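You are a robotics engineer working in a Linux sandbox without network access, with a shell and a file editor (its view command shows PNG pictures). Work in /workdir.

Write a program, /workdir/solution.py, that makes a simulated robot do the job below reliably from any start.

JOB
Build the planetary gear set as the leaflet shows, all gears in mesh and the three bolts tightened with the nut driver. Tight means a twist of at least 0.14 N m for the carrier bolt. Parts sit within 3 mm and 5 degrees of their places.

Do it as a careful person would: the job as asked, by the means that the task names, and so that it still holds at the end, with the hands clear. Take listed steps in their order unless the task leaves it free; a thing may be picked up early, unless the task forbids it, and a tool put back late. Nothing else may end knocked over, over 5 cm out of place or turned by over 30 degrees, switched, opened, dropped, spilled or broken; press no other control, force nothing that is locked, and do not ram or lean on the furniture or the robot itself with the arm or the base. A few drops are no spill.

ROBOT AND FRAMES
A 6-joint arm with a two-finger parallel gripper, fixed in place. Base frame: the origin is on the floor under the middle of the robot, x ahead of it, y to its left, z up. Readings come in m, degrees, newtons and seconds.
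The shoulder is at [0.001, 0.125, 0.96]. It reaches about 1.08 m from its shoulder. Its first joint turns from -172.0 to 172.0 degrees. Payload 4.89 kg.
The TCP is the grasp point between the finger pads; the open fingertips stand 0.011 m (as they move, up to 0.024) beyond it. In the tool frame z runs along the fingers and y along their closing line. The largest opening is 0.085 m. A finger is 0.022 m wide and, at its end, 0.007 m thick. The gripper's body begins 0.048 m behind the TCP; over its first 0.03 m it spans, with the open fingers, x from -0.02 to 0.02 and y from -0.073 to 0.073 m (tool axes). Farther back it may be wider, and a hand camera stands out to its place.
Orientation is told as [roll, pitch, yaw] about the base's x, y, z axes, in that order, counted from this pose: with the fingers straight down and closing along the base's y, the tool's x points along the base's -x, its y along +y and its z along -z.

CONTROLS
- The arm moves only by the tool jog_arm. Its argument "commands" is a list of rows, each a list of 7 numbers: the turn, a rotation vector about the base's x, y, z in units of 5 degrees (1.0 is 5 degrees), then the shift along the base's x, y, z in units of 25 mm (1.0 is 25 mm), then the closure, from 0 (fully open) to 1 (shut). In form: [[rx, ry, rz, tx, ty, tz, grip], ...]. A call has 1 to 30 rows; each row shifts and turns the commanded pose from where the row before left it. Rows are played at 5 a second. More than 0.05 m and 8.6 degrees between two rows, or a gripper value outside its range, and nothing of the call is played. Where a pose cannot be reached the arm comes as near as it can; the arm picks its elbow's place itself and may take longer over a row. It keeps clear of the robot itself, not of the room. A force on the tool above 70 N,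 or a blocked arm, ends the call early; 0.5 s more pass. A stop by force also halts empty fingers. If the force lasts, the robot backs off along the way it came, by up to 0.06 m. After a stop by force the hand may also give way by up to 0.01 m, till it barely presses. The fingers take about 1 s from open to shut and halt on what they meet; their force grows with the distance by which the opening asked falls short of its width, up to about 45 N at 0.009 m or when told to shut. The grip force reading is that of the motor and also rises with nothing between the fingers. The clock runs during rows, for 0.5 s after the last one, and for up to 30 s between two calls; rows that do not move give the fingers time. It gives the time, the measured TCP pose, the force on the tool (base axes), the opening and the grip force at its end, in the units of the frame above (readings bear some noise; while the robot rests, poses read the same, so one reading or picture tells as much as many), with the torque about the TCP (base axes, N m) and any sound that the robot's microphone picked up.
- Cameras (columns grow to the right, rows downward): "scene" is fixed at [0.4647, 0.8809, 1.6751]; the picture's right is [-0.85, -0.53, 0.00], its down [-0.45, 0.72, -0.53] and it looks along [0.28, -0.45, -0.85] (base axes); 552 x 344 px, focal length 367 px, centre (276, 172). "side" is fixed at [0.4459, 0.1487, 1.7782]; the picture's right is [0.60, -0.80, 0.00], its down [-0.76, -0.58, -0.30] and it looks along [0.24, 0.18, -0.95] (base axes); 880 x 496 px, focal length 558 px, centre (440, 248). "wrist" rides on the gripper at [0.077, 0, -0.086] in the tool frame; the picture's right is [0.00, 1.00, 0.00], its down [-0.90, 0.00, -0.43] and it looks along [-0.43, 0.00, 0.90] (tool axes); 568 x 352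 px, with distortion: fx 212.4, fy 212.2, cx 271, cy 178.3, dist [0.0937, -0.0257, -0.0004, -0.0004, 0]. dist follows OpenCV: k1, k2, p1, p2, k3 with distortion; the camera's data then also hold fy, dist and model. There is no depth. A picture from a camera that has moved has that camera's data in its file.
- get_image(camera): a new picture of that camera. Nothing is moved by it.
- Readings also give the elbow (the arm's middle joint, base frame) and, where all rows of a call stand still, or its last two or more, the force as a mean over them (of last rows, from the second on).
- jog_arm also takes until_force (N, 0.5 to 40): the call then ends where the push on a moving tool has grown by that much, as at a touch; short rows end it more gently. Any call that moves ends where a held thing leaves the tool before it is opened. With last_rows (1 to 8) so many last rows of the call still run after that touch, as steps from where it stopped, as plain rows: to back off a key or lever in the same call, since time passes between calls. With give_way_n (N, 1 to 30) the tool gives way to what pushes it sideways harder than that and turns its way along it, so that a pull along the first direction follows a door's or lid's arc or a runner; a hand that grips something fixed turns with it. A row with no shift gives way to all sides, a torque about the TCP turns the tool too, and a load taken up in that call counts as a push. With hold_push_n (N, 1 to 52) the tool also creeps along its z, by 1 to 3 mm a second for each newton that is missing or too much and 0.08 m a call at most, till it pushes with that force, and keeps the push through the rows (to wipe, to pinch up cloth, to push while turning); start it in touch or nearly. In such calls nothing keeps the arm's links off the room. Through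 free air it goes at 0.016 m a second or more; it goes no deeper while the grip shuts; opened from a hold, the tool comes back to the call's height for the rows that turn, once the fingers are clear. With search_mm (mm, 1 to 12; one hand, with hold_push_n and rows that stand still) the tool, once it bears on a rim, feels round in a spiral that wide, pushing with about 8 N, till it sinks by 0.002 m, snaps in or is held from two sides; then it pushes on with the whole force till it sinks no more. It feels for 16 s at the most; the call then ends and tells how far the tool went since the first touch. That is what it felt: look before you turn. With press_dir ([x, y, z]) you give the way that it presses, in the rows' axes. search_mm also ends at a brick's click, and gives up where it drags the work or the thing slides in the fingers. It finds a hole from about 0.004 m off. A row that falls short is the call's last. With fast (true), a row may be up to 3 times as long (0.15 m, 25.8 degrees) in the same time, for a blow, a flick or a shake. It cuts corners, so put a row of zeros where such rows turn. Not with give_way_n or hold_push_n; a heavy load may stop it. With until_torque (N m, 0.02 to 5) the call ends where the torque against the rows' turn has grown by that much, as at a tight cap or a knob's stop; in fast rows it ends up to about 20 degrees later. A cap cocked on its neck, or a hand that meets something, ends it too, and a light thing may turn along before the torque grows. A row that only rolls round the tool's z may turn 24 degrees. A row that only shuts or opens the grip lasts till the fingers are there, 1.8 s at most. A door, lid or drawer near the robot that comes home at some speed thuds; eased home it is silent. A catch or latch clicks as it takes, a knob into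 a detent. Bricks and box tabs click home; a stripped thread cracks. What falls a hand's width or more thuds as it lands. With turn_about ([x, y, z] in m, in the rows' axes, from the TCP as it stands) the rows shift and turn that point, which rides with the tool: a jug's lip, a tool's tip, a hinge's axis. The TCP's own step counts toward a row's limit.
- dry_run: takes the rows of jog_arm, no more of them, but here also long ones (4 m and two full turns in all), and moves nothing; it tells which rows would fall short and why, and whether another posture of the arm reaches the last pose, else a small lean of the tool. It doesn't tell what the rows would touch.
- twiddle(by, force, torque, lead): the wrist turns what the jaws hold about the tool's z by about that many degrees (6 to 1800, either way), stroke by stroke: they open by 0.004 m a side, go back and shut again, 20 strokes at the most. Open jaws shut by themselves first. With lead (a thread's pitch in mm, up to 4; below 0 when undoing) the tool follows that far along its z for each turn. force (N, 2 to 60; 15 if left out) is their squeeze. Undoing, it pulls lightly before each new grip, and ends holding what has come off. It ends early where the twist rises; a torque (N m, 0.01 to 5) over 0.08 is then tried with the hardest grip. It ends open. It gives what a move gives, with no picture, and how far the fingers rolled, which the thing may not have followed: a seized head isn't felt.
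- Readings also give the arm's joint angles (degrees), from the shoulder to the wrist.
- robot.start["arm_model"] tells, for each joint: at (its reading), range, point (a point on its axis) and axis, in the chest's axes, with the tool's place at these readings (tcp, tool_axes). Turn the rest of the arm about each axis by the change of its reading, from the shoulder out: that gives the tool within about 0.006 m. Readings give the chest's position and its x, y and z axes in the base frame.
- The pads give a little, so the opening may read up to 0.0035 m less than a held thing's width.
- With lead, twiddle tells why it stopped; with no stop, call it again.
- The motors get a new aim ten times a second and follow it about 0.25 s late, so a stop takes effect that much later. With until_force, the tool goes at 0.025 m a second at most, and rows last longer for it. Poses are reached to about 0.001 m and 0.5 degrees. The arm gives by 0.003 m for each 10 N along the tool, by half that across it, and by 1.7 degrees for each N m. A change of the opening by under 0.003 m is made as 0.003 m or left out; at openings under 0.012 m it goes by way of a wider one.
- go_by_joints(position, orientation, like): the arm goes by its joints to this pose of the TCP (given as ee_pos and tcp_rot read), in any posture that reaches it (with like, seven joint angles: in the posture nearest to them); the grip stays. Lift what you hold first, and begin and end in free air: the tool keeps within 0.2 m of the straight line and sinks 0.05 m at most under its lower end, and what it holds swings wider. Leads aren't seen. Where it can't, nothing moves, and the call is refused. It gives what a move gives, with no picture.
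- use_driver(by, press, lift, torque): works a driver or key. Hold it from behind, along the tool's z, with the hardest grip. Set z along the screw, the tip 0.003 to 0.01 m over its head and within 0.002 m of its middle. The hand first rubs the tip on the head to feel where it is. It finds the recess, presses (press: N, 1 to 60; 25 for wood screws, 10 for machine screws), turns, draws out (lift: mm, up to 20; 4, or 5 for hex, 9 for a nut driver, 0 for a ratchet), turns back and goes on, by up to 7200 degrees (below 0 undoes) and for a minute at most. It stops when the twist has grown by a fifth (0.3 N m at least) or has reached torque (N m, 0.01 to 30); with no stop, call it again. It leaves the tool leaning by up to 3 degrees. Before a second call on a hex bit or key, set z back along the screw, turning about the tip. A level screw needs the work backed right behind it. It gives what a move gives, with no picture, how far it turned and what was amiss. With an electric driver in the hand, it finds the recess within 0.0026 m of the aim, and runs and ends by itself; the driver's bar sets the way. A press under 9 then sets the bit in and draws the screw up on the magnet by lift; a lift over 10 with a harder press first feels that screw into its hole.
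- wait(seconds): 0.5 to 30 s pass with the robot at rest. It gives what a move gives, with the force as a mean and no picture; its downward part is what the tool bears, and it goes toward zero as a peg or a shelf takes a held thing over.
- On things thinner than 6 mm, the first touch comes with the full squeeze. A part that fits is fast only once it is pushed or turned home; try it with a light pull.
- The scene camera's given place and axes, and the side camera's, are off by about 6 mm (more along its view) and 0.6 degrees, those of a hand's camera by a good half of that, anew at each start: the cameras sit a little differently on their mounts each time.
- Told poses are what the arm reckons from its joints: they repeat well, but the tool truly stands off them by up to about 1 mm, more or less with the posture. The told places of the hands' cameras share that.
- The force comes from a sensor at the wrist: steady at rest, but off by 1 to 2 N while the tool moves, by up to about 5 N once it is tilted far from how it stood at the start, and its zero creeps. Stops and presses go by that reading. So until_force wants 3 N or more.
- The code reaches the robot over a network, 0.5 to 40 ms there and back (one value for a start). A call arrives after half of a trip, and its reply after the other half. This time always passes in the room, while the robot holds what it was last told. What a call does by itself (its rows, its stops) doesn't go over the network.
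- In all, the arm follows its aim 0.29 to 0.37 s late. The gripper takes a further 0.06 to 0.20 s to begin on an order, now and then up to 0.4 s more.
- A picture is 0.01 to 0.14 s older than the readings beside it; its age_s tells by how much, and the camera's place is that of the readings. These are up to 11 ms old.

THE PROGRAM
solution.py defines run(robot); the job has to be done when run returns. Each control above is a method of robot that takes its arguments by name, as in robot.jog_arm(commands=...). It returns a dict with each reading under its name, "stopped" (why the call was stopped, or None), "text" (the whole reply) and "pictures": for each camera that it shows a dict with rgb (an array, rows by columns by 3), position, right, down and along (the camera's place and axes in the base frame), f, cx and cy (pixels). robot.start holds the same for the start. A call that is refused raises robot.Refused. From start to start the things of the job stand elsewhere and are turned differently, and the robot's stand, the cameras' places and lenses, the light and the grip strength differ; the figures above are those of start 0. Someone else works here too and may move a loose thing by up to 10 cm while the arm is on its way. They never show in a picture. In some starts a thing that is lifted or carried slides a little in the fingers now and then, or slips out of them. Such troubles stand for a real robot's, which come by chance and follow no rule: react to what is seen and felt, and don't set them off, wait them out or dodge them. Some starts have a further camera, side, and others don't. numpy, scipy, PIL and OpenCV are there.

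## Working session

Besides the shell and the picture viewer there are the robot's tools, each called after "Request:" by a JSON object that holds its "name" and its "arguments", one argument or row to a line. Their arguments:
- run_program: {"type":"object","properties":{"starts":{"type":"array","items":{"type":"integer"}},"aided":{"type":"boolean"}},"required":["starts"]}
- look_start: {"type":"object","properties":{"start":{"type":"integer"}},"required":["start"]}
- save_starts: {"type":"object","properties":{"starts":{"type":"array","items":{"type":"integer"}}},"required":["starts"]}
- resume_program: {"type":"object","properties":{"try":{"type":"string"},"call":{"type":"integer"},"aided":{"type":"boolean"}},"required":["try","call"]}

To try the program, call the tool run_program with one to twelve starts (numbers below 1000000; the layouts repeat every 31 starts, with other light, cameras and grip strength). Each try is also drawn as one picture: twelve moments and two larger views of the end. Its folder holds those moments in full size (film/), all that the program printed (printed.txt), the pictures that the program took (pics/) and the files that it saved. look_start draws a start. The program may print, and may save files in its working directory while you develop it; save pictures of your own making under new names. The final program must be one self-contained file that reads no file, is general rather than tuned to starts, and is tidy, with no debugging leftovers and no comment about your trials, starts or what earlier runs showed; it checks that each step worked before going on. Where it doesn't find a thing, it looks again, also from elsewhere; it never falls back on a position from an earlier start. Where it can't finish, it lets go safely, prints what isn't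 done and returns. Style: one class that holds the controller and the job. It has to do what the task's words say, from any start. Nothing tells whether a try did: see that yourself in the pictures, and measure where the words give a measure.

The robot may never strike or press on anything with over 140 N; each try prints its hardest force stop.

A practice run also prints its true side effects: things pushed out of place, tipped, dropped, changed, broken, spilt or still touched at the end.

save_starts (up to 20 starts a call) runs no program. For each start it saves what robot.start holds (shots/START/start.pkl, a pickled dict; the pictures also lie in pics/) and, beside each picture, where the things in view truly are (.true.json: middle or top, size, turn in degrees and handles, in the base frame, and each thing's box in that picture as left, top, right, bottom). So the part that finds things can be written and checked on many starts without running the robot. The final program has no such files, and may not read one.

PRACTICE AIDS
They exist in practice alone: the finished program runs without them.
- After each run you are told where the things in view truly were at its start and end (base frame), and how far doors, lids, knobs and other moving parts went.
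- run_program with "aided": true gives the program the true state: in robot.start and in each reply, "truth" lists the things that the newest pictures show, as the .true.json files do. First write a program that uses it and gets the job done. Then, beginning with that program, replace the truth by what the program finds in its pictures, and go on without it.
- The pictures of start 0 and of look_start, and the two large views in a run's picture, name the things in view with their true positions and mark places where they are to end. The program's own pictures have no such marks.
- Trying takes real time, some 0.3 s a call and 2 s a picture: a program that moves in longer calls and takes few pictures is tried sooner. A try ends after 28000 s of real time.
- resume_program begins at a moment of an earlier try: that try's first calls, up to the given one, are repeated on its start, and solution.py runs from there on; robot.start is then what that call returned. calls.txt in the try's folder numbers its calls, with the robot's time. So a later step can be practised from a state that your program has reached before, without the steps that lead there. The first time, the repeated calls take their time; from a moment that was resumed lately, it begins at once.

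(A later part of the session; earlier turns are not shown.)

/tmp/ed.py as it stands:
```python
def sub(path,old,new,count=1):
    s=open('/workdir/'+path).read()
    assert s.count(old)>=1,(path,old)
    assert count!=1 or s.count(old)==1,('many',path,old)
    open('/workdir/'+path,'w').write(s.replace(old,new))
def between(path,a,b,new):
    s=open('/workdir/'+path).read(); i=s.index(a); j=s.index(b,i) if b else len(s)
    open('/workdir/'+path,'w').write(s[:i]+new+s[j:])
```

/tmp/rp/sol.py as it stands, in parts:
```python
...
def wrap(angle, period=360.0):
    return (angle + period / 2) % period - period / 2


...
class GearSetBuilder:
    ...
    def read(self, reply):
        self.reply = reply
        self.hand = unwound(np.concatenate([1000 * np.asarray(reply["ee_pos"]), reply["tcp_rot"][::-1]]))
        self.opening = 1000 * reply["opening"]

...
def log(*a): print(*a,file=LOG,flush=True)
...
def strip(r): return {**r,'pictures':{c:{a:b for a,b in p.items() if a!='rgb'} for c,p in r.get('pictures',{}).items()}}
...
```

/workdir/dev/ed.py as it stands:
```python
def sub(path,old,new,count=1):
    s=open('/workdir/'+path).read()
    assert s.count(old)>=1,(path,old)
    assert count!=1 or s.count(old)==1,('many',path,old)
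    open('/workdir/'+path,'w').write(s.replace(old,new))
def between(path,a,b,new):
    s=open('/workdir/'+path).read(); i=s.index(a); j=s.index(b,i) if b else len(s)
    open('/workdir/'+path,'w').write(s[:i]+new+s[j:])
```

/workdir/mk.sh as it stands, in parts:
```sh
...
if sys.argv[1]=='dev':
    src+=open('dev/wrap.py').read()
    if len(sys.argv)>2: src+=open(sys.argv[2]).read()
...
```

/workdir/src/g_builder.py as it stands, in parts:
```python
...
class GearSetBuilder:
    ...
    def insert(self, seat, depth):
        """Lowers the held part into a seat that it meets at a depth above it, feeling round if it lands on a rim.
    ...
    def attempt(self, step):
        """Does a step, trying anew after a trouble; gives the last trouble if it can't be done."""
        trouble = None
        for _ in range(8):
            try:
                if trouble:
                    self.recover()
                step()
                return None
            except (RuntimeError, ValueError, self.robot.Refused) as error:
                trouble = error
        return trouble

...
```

```bash
cd /workdir && python3 - <<'E'
import re,glob
for f in sorted(glob.glob('runs/0*/log.txt')):
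    L=open(f).read().split('\n')
    for i,l in enumerate(L):
        if l.startswith('TROUBLE') and 'slipped' in l:
            j=max([k for k in range(i) if L[k].startswith('PICK')],default=None)
            if j is None: continue
            print(f.split('/')[1],l[:75])
            print('     ',L[j][:100])
            for k in range(j,i):
                if L[k].startswith('   #'):
                    m=re.match(r'\s+(#\d+ \w+ \d+).*?(t=\d+ \[.*?\]).*(op [\d.]+)(.*)',L[k])
                    if m: print('         ',m.group(1),m.group(2),m.group(3),m.group(4)[:60].strip())
E
```

```text
023_start10 TROUBLE #360 RuntimeError('the ring gear slipped out of the fingers') in ['
      PICK #299 ring gear fit cost 0.0 [708.33 189.29 783.79  15.53   0.     0.  ] 16
          #300 jog 1 t=512 [711.  190.1 828.1] op 15.9 0.0
          #301 jog 2 t=513 [708.1 189.9 827.9] op 15.9 0.0
          #302 jog 15 t=517 [708.3 189.7 783.5] op 15.9 0.0
          #303 jog 1 t=518 [708.4 189.3 783.5] op 4.3 26.8
          #304 jog 3 t=519 [708.4 189.4 798.3] op 5.2 27.2
          #306 jog 12 t=523 [834.  332.2 856.7] op 9.6 28.8
          #308 jog 6 t=525 [844.5 381.1 827.6] op 5.5 27.8
          #310 jog 2 t=527 [847.  381.9 816.1] op 6.1 28.4
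          #311 jog 9 t=529 [848.  382.5 798.3] op 5.2 27.7 stopped in row 9: FORCE
          #312 jog 3 t=530 [847.8 382.4 798.3] op 5.2 27.8
          #313 jog 2 t=532 [847.2 380.6 814.9] op 6.1 29.1
          #314 jog 2 t=533 [847.4 380.7 815.4] op 6.1 28.9
          #315 jog 2 t=534 [847.7 380.5 816. ] op 6.1 28.6
          #316 jog 2 t=535 [847.8 381.1 815.5] op 6.1 28.3
          #317 jog 8 t=537 [849.1 384.4 799.2] op 5.2 27.3 stopped in row 8: FORCE
          #318 jog 3 t=539 [849.  384.3 799.2] op 5.2 27.3
          #319 jog 2 t=540 [848.  381.9 813.9] op 5.5 28.1
          #320 jog 2 t=541 [847.6 382.2 815.2] op 5.5 27.9
          #321 jog 2 t=542 [847.8 382.9 816.3] op 5.5 28.6
          #322 jog 9 t=545 [848.  386.  799.9] op 4.9 27.3 stopped in row 9: FORCE
          #323 jog 3 t=546 [847.9 386.  799.9] op 4.9 27.5
          #324 jog 2 t=547 [847.5 383.9 814.2] op 5.5 27.3
          #325 jog 2 t=548 [846.6 383.2 816.2] op 5.5 27.6
          #326 jog 2 t=549 [846.1 383.1 817. ] op 5.5 27.8
          #327 jog 2 t=550 [846.3 383.1 816.6] op 5.5 27.4
          #328 jog 9 t=553 [845.8 383.7 800.5] op 4.9 27.0 stopped in row 9: FORCE
          #329 jog 3 t=554 [845.7 383.6 800.5] op 4.9 27.4
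          #330 jog 2 t=555 [845.9 382.4 816.4] op 5.2 27.8
          #331 jog 2 t=556 [846.3 381.4 816.4] op 5.2 27.8
          #332 jog 2 t=557 [846.3 381.3 816.3] op 5.2 26.6
          #333 jog 2 t=558 [847.1 380.9 815.8] op 5.2 28.0
          #334 jog 9 t=561 [847.3 382.  801.2] op 4.9 26.8 stopped in row 9: FORCE
          #335 jog 4 t=562 [847.2 382.  801.2] op 4.9 27.0 stopped in row 4: FORCE
          #336 jog 2 t=564 [847.1 380.3 816.4] op 5.2 27.5
          #337 jog 2 t=565 [848.5 381.5 815.6] op 5.2 27.9
          #338 jog 9 t=567 [849.  382.7 801.7] op 4.9 27.2 stopped in row 9: FORCE
          #339 jog 4 t=568 [849.  382.7 801.7] op 4.9 26.6 stopped in row 4: FORCE
          #340 jog 2 t=570 [848.9 381.7 816.1] op 4.9 26.9
          #341 jog 2 t=571 [848.4 382.6 815.6] op 4.9 27.2
          #342 jog 9 t=573 [848.2 383.6 802.3] op 4.3 26.8 stopped in row 8: FORCE
          #343 jog 4 t=574 [848.2 383.6 802.3] op 4.3 26.9 stopped in row 4: FORCE
          #344 jog 2 t=576 [848.4 383.1 815.4] op 4.9 26.9
          #345 jog 2 t=577 [847.3 383.4 815.8] op 4.9 27.1
          #346 jog 2 t=578 [847.  383.5 816.4] op 4.9 27.2
          #347 jog 2 t=579 [847.  383.5 816.5] op 4.9 26.8
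          #348 jog 9 t=581 [846.  384.5 802.7] op 4.3 27.1 stopped in row 9: FORCE
          #349 jog 4 t=583 [846.  384.6 802.7] op 4.3 26.6 stopped in row 4: FORCE
          #350 jog 2 t=584 [846.2 383.9 815.3] op 4.9 27.5
          #351 jog 2 t=585 [845.5 383.3 817.2] op 4.9 26.5
          #352 jog 2 t=586 [844.9 382.5 816.6] op 4.9 26.6
          #353 jog 9 t=588 [844.8 382.9 803.4] op 4.3 26.6 stopped in row 8: FORCE
          #354 jog 4 t=590 [844.8 382.9 803.4] op 4.3 26.5 stopped in row 4: FORCE
          #355 jog 2 t=591 [845.  382.4 816.6] op 4.3 26.8
          #356 jog 2 t=592 [845.  381.3 816.7] op 4.3 26.9
          #357 jog 2 t=593 [845.3 380.2 816.7] op 4.3 26.8
          #358 jog 9 t=595 [845.5 382.  804. ] op 4.3 27.0 stopped in row 8: FORCE
          #359 jog 5 t=597 [845.5 381.9 804. ] op 4.3 26.2 stopped in row 5: FORCE
          #360 jog 2 t=598 [845.1 379.9 815.9] op 0.0 21.8 stopped in row 2: the held thing left the tool
023_start13 TROUBLE #271 RuntimeError('the ring gear slipped out of the fingers') in ['
      PICK #262 ring gear fit cost 0.1 [844.72 -82.18 782.96 -10.3    0.     0.  ] 16
          #263 jog 1 t=421 [845.3 -81.5 828.2] op 16.3 0.0
          #264 jog 2 t=422 [844.6 -81.9 828.4] op 16.3 0.1
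          #265 jog 16 t=426 [844.9 -81.9 783.8] op 16.3 0.2
          #266 jog 1 t=427 [844.9 -82.2 783.8] op 4.4 32.3
          #267 jog 3 t=428 [845.1 -81.7 798.4] op 5.1 34.1
          #269 jog 16 t=432 [873.1 228.  856.7] op 7.5 34.7
          #271 jog 7 t=434 [836.8 210.9 859.4] op 0.0 25.8 stopped in row 5: the held thing left the tool
023_start14 TROUBLE #270 RuntimeError('the sun gear slipped out of the fingers') in ['f
      PICK #264 sun gear move cost 208.6 [524.08 797.66 798.8   65.52  -8.     0.  ] 34.4
          #265 jog 1 t=444 [523.5 798.2 844.4] op 34.7 0.0
          #266 jog 2 t=446 [524.6 798.  844.3] op 34.7 0.0
          #267 jog 16 t=450 [524.7 798.1 797.7] op 34.7 0.0
          #268 jog 1 t=451 [524.7 798.1 797.8] op 22.0 31.0
          #269 jog 3 t=452 [524.5 798.1 812.4] op 22.0 30.3
          #270 jog 16 t=454 [570.7 724.5 861.7] op 0.0 24.8 stopped in row 5: the held thing left the tool
023_start14 TROUBLE #347 RuntimeError('the ring gear slipped out of the fingers') in ['
      PICK #334 ring gear fit cost 0.1 [716.19 111.14 783.65  14.63   0.     0.  ] 16
          #335 jog 1 t=568 [710.7 108.4 828.5] op 16.4 0.1
          #336 jog 2 t=569 [715.6 110.8 828.6] op 16.4 0.0
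          #337 jog 15 t=573 [716.1 111.  783.8] op 16.4 0.1
          #338 jog 1 t=574 [716.1 111.  783.7] op 4.3 28.5
          #339 jog 3 t=575 [715.6 110.6 798.9] op 5.3 30.1
          #341 jog 13 t=579 [749.2 333.  857.2] op 8.4 31.1
          #343 jog 7 t=581 [690.3 317.6 830.1] op 5.6 29.4
          #347 jog 6 t=584 [689.5 317.5 908.1] op 0.0 22.5 stopped in row 6: the held thing left the tool
023_start19 TROUBLE #267 RuntimeError('the planet gear slipped out of the fingers') in 
      PICK #246 planet gear fit cost 0.3 [738.2  287.37 765.81   7.61   0.     0.  ] 53.5
          #247 jog 1 t=403 [737.7 287.1 811. ] op 53.2 0.1
          #248 jog 2 t=404 [737.7 287.1 811. ] op 53.2 0.0
          #249 jog 16 t=408 [738.3 287.3 766.5] op 53.2 0.1
          #250 jog 1 t=410 [738.3 287.2 766.6] op 41.5 36.9
          #251 jog 3 t=411 [737.8 287.2 781. ] op 41.5 35.9
          #254 jog 9 t=414 [737.9 287.6 909.5] op 41.5 36.1
          #255 jog 12 t=417 [509.7 219.2 969.4] op 41.5 36.6
          #257 jog 17 t=421 [591.9 583.8 969.9] op 41.5 35.7
          #259 jog 10 t=424 [711.  448.5 969.5] op 41.5 36.1
          #261 jog 19 t=428 [557.7  52.4 969.7] op 41.5 35.8
          #263 jog 16 t=432 [794.4 291.2 969.6] op 41.5 35.6
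          #265 jog 21 t=437 [ 544.1 -120.4  969.9] op 41.5 36.3
          #267 jog 17 t=439 [616.1 -62.3 969.5] op 2.9 1.3 stopped in row 6: the held thing left the tool
023_start19 TROUBLE #317 RuntimeError('the sun gear slipped out of the fingers') in ['f
      PICK #311 sun gear fit cost 0.1 [871.38 358.76 799.56  28.6    0.     0.  ] 34.4
          #312 jog 1 t=518 [871.  358.6 844.5] op 34.3 0.0
          #313 jog 2 t=520 [871.8 359.  844.6] op 34.3 0.1
          #314 jog 15 t=523 [871.6 358.8 799.1] op 34.3 0.1
          #315 jog 1 t=524 [871.6 358.8 799.3] op 22.1 36.8
          #316 jog 3 t=526 [871.4 358.7 814.6] op 22.1 37.0
          #317 jog 12 t=528 [772.7 351.3 863.4] op 0.0 29.5 stopped in row 6: the held thing left the tool
023_start19 TROUBLE #439 RuntimeError('the ring gear slipped out of the fingers') in ['
      PICK #367 ring gear fit cost 0.1 [772.43  65.13 783.71   9.57   0.     0.  ] 16
          #368 jog 1 t=613 [772.4  64.1 828.2] op 16.3 0.0
          #369 jog 2 t=614 [772.   64.9 828.1] op 16.3 0.2
          #370 jog 15 t=618 [772.3  65.3 783.5] op 16.3 0.1
          #371 jog 1 t=619 [772.3  65.3 783.4] op 4.3 34.5
          #372 jog 3 t=620 [771.9  65.2 798.5] op 4.3 34.3
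          #374 jog 14 t=624 [662.4 281.1 856.6] op 4.8 34.4
          #376 jog 7 t=626 [607.8 257.2 828.2] op 4.8 35.3
          #378 jog 2 t=628 [607.7 258.4 815.7] op 5.3 34.8
          #379 jog 2 t=629 [607.9 258.2 815.6] op 5.3 35.2
          #380 jog 2 t=630 [607.3 258.1 816.2] op 5.3 35.4
          #381 jog 9 t=632 [608.4 256.3 797.8] op 4.3 34.6 stopped in row 9: FORCE
          #382 jog 3 t=634 [608.3 256.3 797.8] op 4.3 34.7 stopped in row 3: FORCE
          #383 jog 2 t=635 [607.3 258.6 814.8] op 5.3 35.8
          #384 jog 2 t=636 [608.4 258.4 815.6] op 5.3 35.9
          #385 jog 2 t=637 [608.5 257.6 816. ] op 5.3 35.3
          #386 jog 9 t=640 [610.1 255.  798. ] op 4.3 34.5 stopped in row 9: FORCE
          #387 jog 3 t=641 [610.2 255.  798. ] op 4.3 35.0 stopped in row 3: FORCE
          #388 jog 2 t=642 [609.  257.4 815.1] op 5.3 35.3
          #389 jog 2 t=643 [608.3 257.4 816.1] op 5.3 35.2
          #390 jog 2 t=644 [608.3 257.4 816.1] op 5.3 35.7
          #391 jog 2 t=645 [608.3 257.7 816.5] op 5.3 35.5
          #392 jog 9 t=648 [608.4 256.7 798.8] op 4.3 34.5 stopped in row 9: FORCE
          #393 jog 3 t=649 [608.4 256.7 798.8] op 4.3 34.1 stopped in row 3: FORCE
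          #394 jog 2 t=650 [607.8 257.4 815.6] op 5.3 35.4
          #395 jog 2 t=651 [607.3 257.2 815.9] op 5.3 35.5
          #396 jog 9 t=654 [607.7 256.3 799.1] op 4.3 35.3 stopped in row 9: FORCE
          #397 jog 3 t=655 [607.7 256.3 799.1] op 4.3 34.9 stopped in row 3: FORCE
          #398 jog 2 t=656 [607.4 257.  816. ] op 4.8 35.4
          #399 jog 2 t=657 [607.8 256.9 815.2] op 4.8 35.3
          #400 jog 2 t=658 [608.2 257.1 816.2] op 4.8 34.7
          #401 jog 2 t=659 [608.2 257.1 816.3] op 4.8 35.6
          #402 jog 9 t=662 [609.6 255.  799.6] op 4.3 34.9 stopped in row 9: FORCE
          #403 jog 3 t=663 [609.6 255.  799.6] op 4.3 34.7 stopped in row 3: FORCE
          #404 jog 2 t=664 [608.  256.7 815.6] op 4.8 35.1
          #405 jog 2 t=665 [609.4 257.3 815.5] op 4.8 34.6
          #406 jog 2 t=666 [609.3 257.7 816.6] op 4.8 35.7
          #407 jog 2 t=667 [609.4 257.7 816.6] op 4.8 35.5
          #408 jog 9 t=670 [610.9 256.  800.2] op 4.3 34.5 stopped in row 9: FORCE
          #409 jog 3 t=671 [610.8 256.1 800.2] op 4.3 34.9 stopped in row 3: FORCE
          #410 jog 2 t=672 [609.9 257.3 815.4] op 4.8 35.1
          #411 jog 2 t=673 [609.5 258.1 816.6] op 4.8 35.1
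          #412 jog 2 t=674 [609.1 258.5 816.5] op 4.8 34.9
          #413 jog 2 t=675 [608.5 259.1 817.2] op 4.8 35.0
          #414 jog 9 t=678 [608.4 258.3 800.4] op 4.3 33.9 stopped in row 9: FORCE
          #415 jog 3 t=679 [608.4 258.2 800.4] op 4.3 34.6 stopped in row 3: FORCE
          #416 jog 2 t=680 [607.6 259.5 816.3] op 4.8 35.3
          #417 jog 2 t=681 [607.7 258.2 816.3] op 4.8 35.3
          #418 jog 2 t=682 [606.5 258.3 816.1] op 4.8 35.0
          #419 jog 9 t=684 [607.1 257.3 800.9] op 4.3 34.9 stopped in row 9: FORCE
          #420 jog 4 t=686 [607.2 257.3 800.9] op 4.3 34.6 stopped in row 4: FORCE
          #421 jog 2 t=687 [606.3 258.4 816.3] op 4.8 35.3
          #422 jog 2 t=688 [606.5 257.4 815.9] op 4.8 34.3
          #423 jog 2 t=689 [606.1 256.5 816.3] op 4.8 34.8
          #424 jog 9 t=691 [606.9 255.5 801.2] op 4.3 34.5 stopped in row 8: FORCE
          #425 jog 4 t=692 [606.9 255.4 801.2] op 4.3 34.1 stopped in row 4: FORCE
          #426 jog 2 t=693 [605.8 256.4 816.2] op 4.8 34.5
          #427 jog 2 t=694 [607.  256.5 815.8] op 4.3 35.3
          #428 jog 2 t=696 [607.4 256.3 815.5] op 4.3 34.7
          #429 jog 2 t=696 [607.4 255.7 816.1] op 4.3 35.0
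          #430 jog 9 t=699 [608.8 253.2 801.6] op 4.3 34.8 stopped in row 9: FORCE
          #431 jog 4 t=700 [608.9 253.2 801.6] op 4.3 34.7 stopped in row 4: FORCE
          #432 jog 2 t=701 [607.5 255.2 815.4] op 4.3 34.7
          #433 jog 2 t=702 [609.4 256.  816.2] op 4.3 34.4
          #434 jog 9 t=704 [610.7 253.7 802.1] op 4.3 34.2 stopped in row 8: FORCE
          #435 jog 4 t=706 [610.7 253.7 802.1] op 4.3 34.6 stopped in row 4: FORCE
          #436 jog 2 t=707 [609.8 256.  815. ] op 4.3 34.3
          #439 jog 7 t=709 [610.4 254.4 894.3] op 0.0 26.4 stopped in row 6: the held thing left the tool
023_start2 TROUBLE #227 RuntimeError('the planet gear slipped out of the fingers') in 
      PICK #222 planet gear fit cost 0.0 [866.67 219.93 766.96  12.99   0.     0.  ] 53.5
          #223 jog 1 t=361 [866.8 220.2 812.4] op 53.6 0.0
          #224 jog 2 t=362 [866.8 220.2 812.4] op 53.6 0.1
          #225 jog 16 t=366 [867.1 220.5 767.6] op 53.6 0.0
          #226 jog 1 t=367 [867.1 220.4 767.8] op 41.5 31.6
          #227 jog 3 t=369 [867.  220.5 782.7] op 20.1 1.4 stopped in row 3: the held thing left the tool
023_start2 TROUBLE #302 RuntimeError('the ring gear slipped out of the fingers') in ['
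      PICK #295 ring gear fit cost 0.1 [791.23 -30.82 784.86   0.86   0.     0.  ] 16
          #296 jog 1 t=491 [787.8 -31.1 830.2] op 16.4 0.1
          #297 jog 2 t=492 [791.4 -30.7 830.2] op 16.4 0.0
          #298 jog 16 t=496 [791.4 -30.8 785.2] op 16.4 0.1
          #299 jog 1 t=497 [791.1 -30.8 785.1] op 4.0 29.2
          #300 jog 3 t=498 [791.4 -31.3 800.4] op 5.3 30.2
          #302 jog 14 t=501 [759.6 140.9 864. ] op 0.0 23.7 stopped in row 10: the held thing left the tool
023_start2 TROUBLE #336 RuntimeError('the ring gear slipped out of the fingers') in ['
      PICK #329 ring gear fit cost 0.1 [765.2   84.33 784.86   2.07   0.     0.  ] 16
          #330 jog 1 t=555 [776.6  85.5 828.8] op 16.4 0.1
          #331 jog 3 t=556 [765.5  84.3 829.1] op 16.4 0.0
          #332 jog 15 t=560 [765.2  84.  785.8] op 16.4 0.0
          #333 jog 1 t=561 [765.4  84.  785.9] op 4.0 29.1
          #334 jog 3 t=562 [765.   84.2 800.3] op 4.7 29.4
          #336 jog 10 t=564 [747.4 205.1 863. ] op 0.0 23.8 stopped in row 9: the held thing left the tool
023_start2 TROUBLE #374 RuntimeError('the ring gear slipped out of the fingers') in ['
      PICK #367 ring gear fit cost 0.0 [775.99 105.26 784.86  10.28   0.     0.  ] 16
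          #368 jog 1 t=635 [778.6 105.4 828.6] op 16.1 0.0
          #369 jog 2 t=636 [776.8 104.9 828.6] op 16.1 0.0
          #370 jog 15 t=640 [776.1 104.8 785.4] op 16.1 0.1
          #371 jog 1 t=641 [776.  105.  785.4] op 4.0 29.2
          #372 jog 3 t=642 [776.  104.9 800.1] op 5.3 30.7
          #374 jog 10 t=645 [747.8 235.6 864.1] op 0.0 26.1 stopped in row 9: the held thing left the tool
023_start2 TROUBLE #408 RuntimeError('the ring gear slipped out of the fingers') in ['
      PICK #401 ring gear fit cost 0.1 [780.68 124.28 784.86  12.54   0.     0.  ] 16
          #402 jog 1 t=696 [775.9 125.2 828.7] op 16.4 0.0
          #403 jog 2 t=697 [780.9 124.6 828.8] op 16.4 0.0
          #404 jog 15 t=701 [780.5 124.5 785.4] op 16.4 0.0
          #405 jog 1 t=702 [780.5 124.5 785.4] op 4.3 29.6
          #406 jog 3 t=703 [780.2 124.3 800.3] op 5.3 30.3
          #408 jog 10 t=706 [742.  250.2 864.9] op 0.0 23.0 stopped in row 8: the held thing left the tool
< truncated lines 219-753 >
...topped in row 5: FORCE
          #561 jog 2 t=958 [602.7 548.5 813.8] op 11.1 36.2
          #562 jog 2 t=959 [602.6 546.2 813.9] op 11.1 35.5
          #563 jog 5 t=961 [602.8 546.4 806.8] op 11.1 36.2 stopped in row 5: FORCE
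          #564 jog 2 t=962 [602.6 546.6 813.4] op 11.1 35.5
          #565 jog 2 t=963 [603.8 545.8 813.5] op 11.1 35.8
          #566 jog 2 t=964 [603.8 545.9 813.5] op 11.1 36.1
          #567 jog 5 t=966 [603.4 547.1 806.6] op 11.1 36.0 stopped in row 5: FORCE
          #568 jog 2 t=967 [603.8 546.  813.9] op 11.1 36.0
          #569 jog 2 t=968 [604.1 548.5 814. ] op 11.1 36.1
          #570 jog 5 t=970 [604.5 548.7 806.6] op 11.1 36.0 stopped in row 5: FORCE
          #571 jog 2 t=970 [604.3 548.7 814. ] op 11.1 35.9
          #572 jog 2 t=972 [603.  549.4 813.9] op 11.1 36.3
          #573 jog 5 t=973 [603.1 549.4 806.5] op 11.1 36.3 stopped in row 5: FORCE
          #574 jog 2 t=974 [603.3 549.4 814. ] op 11.1 36.0
          #575 jog 2 t=975 [602.1 547.6 813.9] op 11.1 36.0
          #576 jog 5 t=977 [601.7 547.7 806.4] op 11.1 36.2 stopped in row 5: FORCE
          #577 jog 2 t=978 [601.8 547.9 813.5] op 11.1 35.5
          #578 jog 2 t=979 [601.5 546.2 813.6] op 11.1 36.3
          #579 jog 5 t=981 [601.2 546.3 806.3] op 11.1 35.5 stopped in row 5: FORCE
          #580 jog 2 t=982 [601.3 546.4 813.5] op 11.1 36.6
          #581 jog 2 t=983 [604.  545.1 813.5] op 11.1 35.9
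          #582 jog 5 t=985 [604.  545.2 806.6] op 11.1 35.9 stopped in row 5: FORCE
          #583 jog 2 t=986 [603.8 545.3 813.5] op 11.1 35.5
          #584 jog 2 t=987 [604.5 546.6 813.5] op 11.1 35.9
          #585 jog 5 t=989 [604.4 546.6 806.4] op 11.1 36.3 stopped in row 5: FORCE
          #586 jog 2 t=990 [604.5 546.7 813.3] op 11.1 35.6
          #589 jog 7 t=992 [604.8 546.8 910.4] op 11.1 36.7
          #590 jog 8 t=994 [646.4 589.1 842.9] op 11.1 35.8
          #592 jog 7 t=997 [603.9 547.2 833.2] op 11.1 35.7
          #594 jog 2 t=998 [603.  546.7 813.9] op 11.1 35.7
          #595 jog 5 t=1000 [603.1 546.9 807. ] op 11.1 35.8 stopped in row 5: FORCE
          #596 jog 2 t=1001 [603.  546.9 813.6] op 11.1 35.7
          #597 jog 2 t=1002 [604.  547.6 813.8] op 11.1 36.0
          #598 jog 5 t=1004 [604.2 547.4 806.7] op 11.1 36.1 stopped in row 5: FORCE
          #599 jog 2 t=1005 [604.2 547.7 813.8] op 11.1 35.7
          #600 jog 2 t=1006 [602.4 547.9 813.9] op 11.1 36.0
          #601 jog 5 t=1007 [602.5 547.8 806.3] op 11.1 35.8 stopped in row 5: FORCE
          #602 jog 2 t=1008 [602.3 547.6 813.9] op 11.1 35.4
          #603 jog 2 t=1009 [602.7 546.6 813.9] op 11.1 35.0
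          #604 jog 5 t=1011 [602.3 546.  806.4] op 11.1 35.7 stopped in row 5: FORCE
          #605 jog 2 t=1012 [602.4 546.2 813.1] op 11.1 35.7
          #606 jog 2 t=1013 [603.2 546.5 814.5] op 11.1 35.9
          #607 jog 2 t=1014 [604.7 546.  814.2] op 11.1 35.8
          #608 jog 5 t=1016 [604.7 546.1 806.3] op 11.1 35.7 stopped in row 5: FORCE
          #609 jog 2 t=1017 [604.7 546.1 813.4] op 11.1 35.6
          #610 jog 2 t=1018 [604.8 548.5 814.6] op 11.1 35.9
          #611 jog 5 t=1020 [604.4 548.2 806.1] op 11.1 35.4 stopped in row 5: FORCE
          #612 jog 2 t=1021 [604.5 548.4 814.4] op 11.1 35.7
          #613 jog 2 t=1022 [603.3 549.  813.2] op 11.1 35.6
          #614 jog 5 t=1024 [602.6 548.7 806.1] op 11.1 36.2 stopped in row 5: FORCE
          #615 jog 2 t=1025 [602.5 548.7 813.7] op 11.1 35.6
          #616 jog 2 t=1026 [602.2 547.3 813.7] op 11.1 35.7
          #617 jog 5 t=1028 [602.1 547.3 806.2] op 11.1 35.8 stopped in row 5: FORCE
          #618 jog 2 t=1029 [602.  547.5 813.2] op 11.1 35.7
          #619 jog 2 t=1030 [601.6 546.1 814.2] op 11.1 36.3
          #620 jog 5 t=1032 [601.7 546.1 806.1] op 11.1 36.0
          #621 jog 2 t=1032 [601.7 545.9 813.9] op 11.1 35.8
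          #622 jog 2 t=1034 [603.4 544.9 814. ] op 11.1 35.8
          #623 jog 5 t=1035 [603.5 544.8 805.9] op 11.1 35.8 stopped in row 5: FORCE
          #624 jog 2 t=1036 [603.5 544.6 814. ] op 11.1 35.7
          #625 jog 2 t=1037 [604.8 546.5 813.8] op 11.1 36.5
          #626 jog 5 t=1039 [604.8 546.5 806. ] op 11.1 36.0 stopped in row 5: FORCE
          #627 jog 2 t=1040 [604.8 546.5 813.7] op 11.1 35.5
          #628 jog 7 t=1042 [604.7 546.3 910. ] op 11.1 35.6
          #629 jog 30 t=1049 [ 508.7 -218.1  970.4] op 11.1 35.8
          #631 jog 10 t=1052 [556.6 -51.4 970.2] op 11.1 35.5
          #633 jog 10 t=1054 [548.6  74.7 970.2] op 0.0 29.4 stopped in row 7: the held thing left the tool
025_start11 TROUBLE #694 RuntimeError('the bolt slipped out of the fingers') in ['fit',
      PICK #688 bolt raise cost 102.1 [744.48  72.38 766.41 -98.52  60.     0.  ] 22
          #689 jog 1 t=1158 [730.9  68.1 809.9] op 21.5 0.1
          #690 jog 3 t=1160 [744.4  72.2 809.6] op 21.5 0.1
          #691 jog 15 t=1163 [744.3  72.3 766.3] op 21.5 0.0
          #692 jog 1 t=1165 [744.3  72.3 766.3] op 11.1 35.6
          #693 jog 3 t=1166 [744.4  72.2 781.4] op 11.1 35.8
          #694 jog 27 t=1169 [721.6 193.4 840.8] op 0.0 28.9 stopped in row 9: the held thing left the tool
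025_start2 TROUBLE #572 RuntimeError('the nut driver slipped out of the fingers') in [
      PICK #446 nut driver fit cost 0.0 [ 726.36 -142.17  831.11  -12.      0.      0.  ] 42
          #447 jog 1 t=829 [ 726.7 -141.8  874.2] op 41.8 0.1
          #448 jog 2 t=830 [ 726.7 -141.8  874.2] op 41.8 0.2
          #449 jog 15 t=834 [ 726.9 -141.7  830.7] op 41.8 0.2
          #450 jog 1 t=835 [ 726.9 -141.7  830.7] op 30.1 31.7
          #451 jog 3 t=836 [ 726.8 -141.5  845.1] op 29.5 32.1
          #452 jog 19 t=841 [690.4 294.2 917.6] op 29.5 31.8
          #454 jog 6 t=843 [634.7 273.  907.8] op 29.5 31.4
          #456 jog 2 t=845 [633.9 270.3 880.1] op 29.5 31.8
          #457 jog 17 t=849 [634.  270.4 879.9] op 29.5 32.0
          #458 jog 30 t=856 [633.3 271.  873.9] op 29.5 32.2
          #460 jog 2 t=857 [633.8 270.4 880.5] op 29.5 31.7
          #461 jog 17 t=861 [633.6 270.6 880.2] op 29.5 31.7
          #462 jog 30 t=868 [633.6 271.2 865.9] op 29.5 31.0
          #464 jog 2 t=869 [633.6 270.6 877.1] op 29.5 32.0
          #465 jog 17 t=873 [633.4 271.  876.8] op 29.5 32.2
          #466 jog 30 t=880 [633.7 271.2 872. ] op 29.5 31.4
          #468 jog 2 t=881 [633.1 270.2 879.5] op 29.5 31.4
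          #469 jog 17 t=885 [633.5 270.7 880.5] op 29.5 31.9
          #470 jog 30 t=892 [633.5 271.1 871.3] op 29.5 31.7
          #472 jog 2 t=893 [633.9 270.7 879.6] op 29.5 31.7
          #473 jog 17 t=897 [634.  270.6 879.4] op 29.5 31.8
          #474 jog 30 t=904 [633.6 271.  863.7] op 29.5 31.9
          #476 jog 2 t=905 [632.4 270.3 875.3] op 29.5 31.7
          #477 jog 17 t=909 [633.3 270.1 875.2] op 29.5 32.5
          #478 jog 30 t=916 [633.3 270.9 869.8] op 29.5 31.1
          #480 jog 2 t=917 [633.3 270.5 879.4] op 29.5 32.3
          #481 jog 17 t=922 [633.2 270.6 879.3] op 29.5 32.1
          #482 jog 30 t=926 [633.8 271.2 862.4] op 29.5 31.9 stopped in row 20: the torque grew by the amount asked
          #483 jog 3 t=927 [633.8 271.3 862.4] op 29.5 32.1 stopped in row 3: FORCE
          #484 jog 3 t=928 [633.8 271.3 862.4] op 29.5 31.9
          #485 jog 3 t=929 [633.9 271.2 862.4] op 29.5 32.0
          #486 jog 3 t=931 [633.8 271.3 862.4] op 29.5 31.6
          #487 jog 3 t=932 [633.7 271.4 862.4] op 29.5 31.6
          #488 jog 3 t=933 [633.6 271.4 862.4] op 29.5 31.7
          #489 jog 3 t=934 [633.6 271.4 862.4] op 29.5 32.5
          #490 jog 2 t=936 [633.7 271.5 862.4] op 29.5 31.7
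          #491 jog 3 t=937 [633.1 271.5 886.9] op 29.5 31.8
          #492 jog 10 t=940 [732.2 236.6 918.2] op 29.5 31.7
          #494 jog 7 t=942 [676.8 212.2 907.8] op 29.5 32.3
          #496 jog 2 t=944 [675.5 210.7 879.8] op 29.5 32.3
          #497 jog 17 t=948 [675.3 211.2 880.1] op 29.5 32.1
          #498 jog 30 t=955 [675.1 211.6 866.7] op 29.5 32.1
          #500 jog 2 t=956 [675.2 211.7 878.4] op 29.5 32.1
          #501 jog 17 t=960 [675.7 212.  877.8] op 29.1 31.8
          #502 jog 30 t=967 [675.1 211.4 872.5] op 29.1 32.5
          #504 jog 2 t=968 [676.9 210.9 880.3] op 29.1 31.6
          #505 jog 17 t=972 [676.9 211.  880.4] op 29.1 31.5
          #506 jog 30 t=979 [677.5 210.1 873.2] op 29.1 31.6
          #508 jog 2 t=980 [674.8 211.1 879. ] op 29.1 32.2
          #509 jog 17 t=984 [675.  211.1 879.6] op 29.1 31.6
          #510 jog 30 t=991 [675.3 211.2 864.3] op 29.1 31.5
          #512 jog 2 t=992 [675.1 211.2 875.9] op 29.1 32.2
          #513 jog 17 t=996 [675.5 211.1 876.1] op 29.1 31.8
          #514 jog 30 t=1002 [675.8 211.5 870.5] op 29.1 30.9
          #516 jog 2 t=1004 [675.8 210.5 879.7] op 29.1 31.6
          #517 jog 17 t=1008 [675.4 211.4 878.9] op 28.8 31.6
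          #518 jog 30 t=1014 [675.6 210.9 872.3] op 28.8 31.3
          #520 jog 2 t=1016 [677.6 211.3 882.6] op 28.8 32.2
          #521 jog 17 t=1020 [677.2 211.3 882.8] op 28.8 31.8
          #522 jog 30 t=1027 [675.8 211.2 866.2] op 28.8 31.5 stopped in row 30: the torque grew by the amount asked
          #523 jog 3 t=1028 [675.9 211.4 864.5] op 28.8 31.8 stopped in row 3: FORCE
          #524 jog 3 t=1029 [675.9 211.4 864.5] op 28.8 31.7
          #525 jog 3 t=1031 [676.  211.5 864.5] op 28.8 31.5
          #526 jog 3 t=1032 [675.9 211.4 864.5] op 28.8 31.7
          #527 jog 3 t=1033 [675.7 211.6 864.5] op 28.8 32.1
          #528 jog 3 t=1034 [675.5 211.6 864.4] op 28.8 31.6
          #529 jog 2 t=1035 [675.7 211.2 864.5] op 28.8 31.6
          #530 jog 3 t=1037 [675.3 211.1 890. ] op 28.8 31.7
          #531 jog 24 t=1042 [762.  301.  919.7] op 28.8 31.9
          #533 jog 7 t=1045 [706.7 277.3 910.6] op 28.8 31.9
          #535 jog 2 t=1047 [707.2 276.8 880.8] op 28.8 32.1
          #536 jog 17 t=1051 [707.4 276.9 881.3] op 28.8 32.0
          #537 jog 30 t=1058 [706.3 277.4 868.6] op 28.8 31.2
          #539 jog 2 t=1059 [707.1 277.2 880.8] op 28.8 32.2
          #540 jog 17 t=1063 [707.3 277.  880.2] op 28.8 31.5
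          #541 jog 30 t=1069 [707.6 276.8 876. ] op 28.8 32.3
          #543 jog 2 t=1070 [707.5 276.5 881.8] op 28.8 31.9
          #544 jog 17 t=1074 [707.1 276.6 881.3] op 28.8 32.1
          #545 jog 30 t=1082 [708.2 276.4 875.3] op 28.8 31.7
          #547 jog 2 t=1083 [707.1 276.8 880.4] op 28.8 32.0
          #548 jog 17 t=1087 [707.4 276.9 880.9] op 28.8 31.9
          #549 jog 30 t=1094 [706.5 277.3 866.3] op 28.8 31.7
          #551 jog 2 t=1095 [707.  277.5 877.7] op 28.8 32.0
          #552 jog 17 t=1099 [707.2 277.2 877.8] op 28.8 31.9
          #553 jog 30 t=1106 [708.  276.5 875.2] op 28.8 31.4
          #555 jog 2 t=1107 [708.  276.6 882. ] op 28.8 32.3
          #556 jog 17 t=1111 [708.2 276.6 882.4] op 28.8 31.8
          #557 jog 30 t=1118 [707.4 276.5 873.1] op 28.8 31.5
          #559 jog 2 t=1119 [708.5 276.4 883. ] op 28.8 32.0
          #560 jog 17 t=1123 [708.9 276.4 883.3] op 28.8 31.4
          #561 jog 30 t=1131 [707.5 276.3 871.4] op 28.8 31.6 stopped in row 30: the torque grew by the amount asked
          #562 jog 3 t=1133 [707.3 276.3 866.2] op 28.8 31.6 stopped in row 3: FORCE
          #563 jog 3 t=1134 [707.2 276.4 866.2] op 28.8 32.2
          #564 jog 3 t=1135 [707.1 276.5 866.2] op 28.8 31.5
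          #565 jog 3 t=1137 [707.1 276.2 866.2] op 28.8 32.0
          #566 jog 3 t=1138 [706.9 276.4 866.1] op 28.8 32.2
          #567 jog 3 t=1139 [706.9 276.5 866.1] op 28.8 31.5
          #568 jog 3 t=1140 [707.  276.3 866.1] op 28.8 31.4
          #569 jog 3 t=1142 [706.8 276.2 866.1] op 28.8 32.2
          #570 jog 2 t=1143 [707.3 276.3 866. ] op 28.8 31.9
          #571 jog 3 t=1144 [707.3 276.4 890.9] op 28.8 31.6
          #572 jog 21 t=1147 [758.    0.  895.6] op 0.0 17.1 stopped in row 13: the held thing left the tool
025_start3 TROUBLE #539 RuntimeError('the bolt slipped out of the fingers') in ['fit',
      PICK #528 bolt raise cost 102.5 [710.49 481.39 767.38 -86.96  60.     0.  ] 22
          #529 jog 1 t=990 [707.4 484.2 807.6] op 22.0 0.0
          #530 jog 3 t=991 [710.9 481.5 807.5] op 22.0 0.1
          #531 jog 14 t=994 [711.1 481.7 766.9] op 22.0 0.0
          #532 jog 1 t=996 [711.1 481.7 766.9] op 10.0 36.7
          #533 jog 3 t=997 [711.2 481.5 781.8] op 10.0 36.8
          #534 jog 25 t=1003 [597.7 492.3 840.5] op 10.0 37.1
          #536 jog 7 t=1005 [550.9 452.8 830.6] op 10.0 36.6
          #538 jog 2 t=1006 [550.7 453.  812.2] op 10.0 36.9
          #539 jog 5 t=1008 [550.9 454.  808.8] op 0.0 29.7 stopped in row 5: FORCE
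025_start7 TROUBLE #459 RuntimeError('the bolt slipped out of the fingers') in ['fit',
      PICK #453 bolt raise cost 103.0 [ 762.07  252.37  761.93 -128.09   60.      0.  ] 22
          #454 jog 1 t=832 [764.3 250.1 807.2] op 21.5 0.1
          #455 jog 2 t=834 [762.4 253.  807.2] op 21.5 0.0
          #456 jog 16 t=837 [762.5 253.  762.3] op 21.5 0.0
          #457 jog 1 t=839 [762.6 252.9 762.3] op 11.3 32.9
          #458 jog 3 t=840 [762.3 252.9 777. ] op 11.3 32.6
          #459 jog 30 t=846 [601.8 580.9 835.8] op 0.0 26.8 stopped in row 27: the held thing left the tool
026_start16 TROUBLE #641 RuntimeError('the bolt slipped out of the fingers') in ['fit',
      PICK #634 bolt raise cost 102.8 [507.2  455.03 761.96 -94.7   60.     0.  ] 22
          #635 jog 1 t=1174 [503.8 455.2 807.6] op 22.4 0.1
          #636 jog 3 t=1175 [507.2 455.  807.8] op 22.4 0.0
          #637 jog 16 t=1179 [507.2 455.2 761.3] op 22.4 0.0
          #638 jog 1 t=1180 [507.2 455.2 761.3] op 11.2 36.9
          #639 jog 3 t=1182 [507.4 455.2 775.8] op 11.2 37.0
          #641 jog 29 t=1185 [511.6 538.3 839.9] op 0.0 26.7 stopped in row 12: the held thing left the tool
026_start6 TROUBLE #239 RuntimeError('the planet gear slipped out of the fingers') in 
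      PICK #233 planet gear fit cost 0.0 [ 309.34 -539.41  766.25  -63.12    0.      0.  ] 53.5
          #234 jog 1 t=460 [ 309.1 -539.5  811. ] op 53.6 0.1
          #235 jog 2 t=461 [ 309.1 -539.5  811. ] op 53.6 0.0
          #236 jog 15 t=464 [ 308.9 -539.6  766.7] op 53.6 0.1
          #237 jog 1 t=466 [ 308.9 -539.6  766.9] op 41.4 43.3
          #238 jog 3 t=468 [ 308.9 -539.3  780.8] op 41.4 43.9
          #239 jog 17 t=470 [ 452.9 -559.9  831.8] op 10.7 1.3 stopped in row 8: the held thing left the tool
029_start23 TROUBLE #394 RuntimeError('the bolt slipped out of the fingers') in ['fit',
      PICK #387 bolt raise cost 103.0 [ 529.02  336.91  762.64 -112.13   60.      0.  ] 22
          #388 jog 1 t=688 [529.5 336.3 807.7] op 21.5 0.1
          #389 jog 2 t=689 [529.  336.6 808. ] op 21.5 0.0
          #390 jog 16 t=693 [529.  336.6 763.1] op 21.5 0.0
          #391 jog 1 t=694 [529.  336.6 763.1] op 9.9 38.6
          #392 jog 3 t=695 [529.1 336.6 778.2] op 9.9 38.9
          #394 jog 29 t=702 [584.3 551.6 838.3] op 0.0 31.5 stopped in row 29: the held thing left the tool
```

```bash
cd /workdir && python3 - <<'E'
import sys; sys.path.insert(0,'dev')
from ed import *
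sub('src/g_builder.py','''        trouble = None
        for _ in range(8):''','''        trouble = None
        for _ in range(10):''')
sub('dev/wrap.py','MAXT=10','MAXT=14')
E
./mk.sh dev
```

```text
(no output)
```

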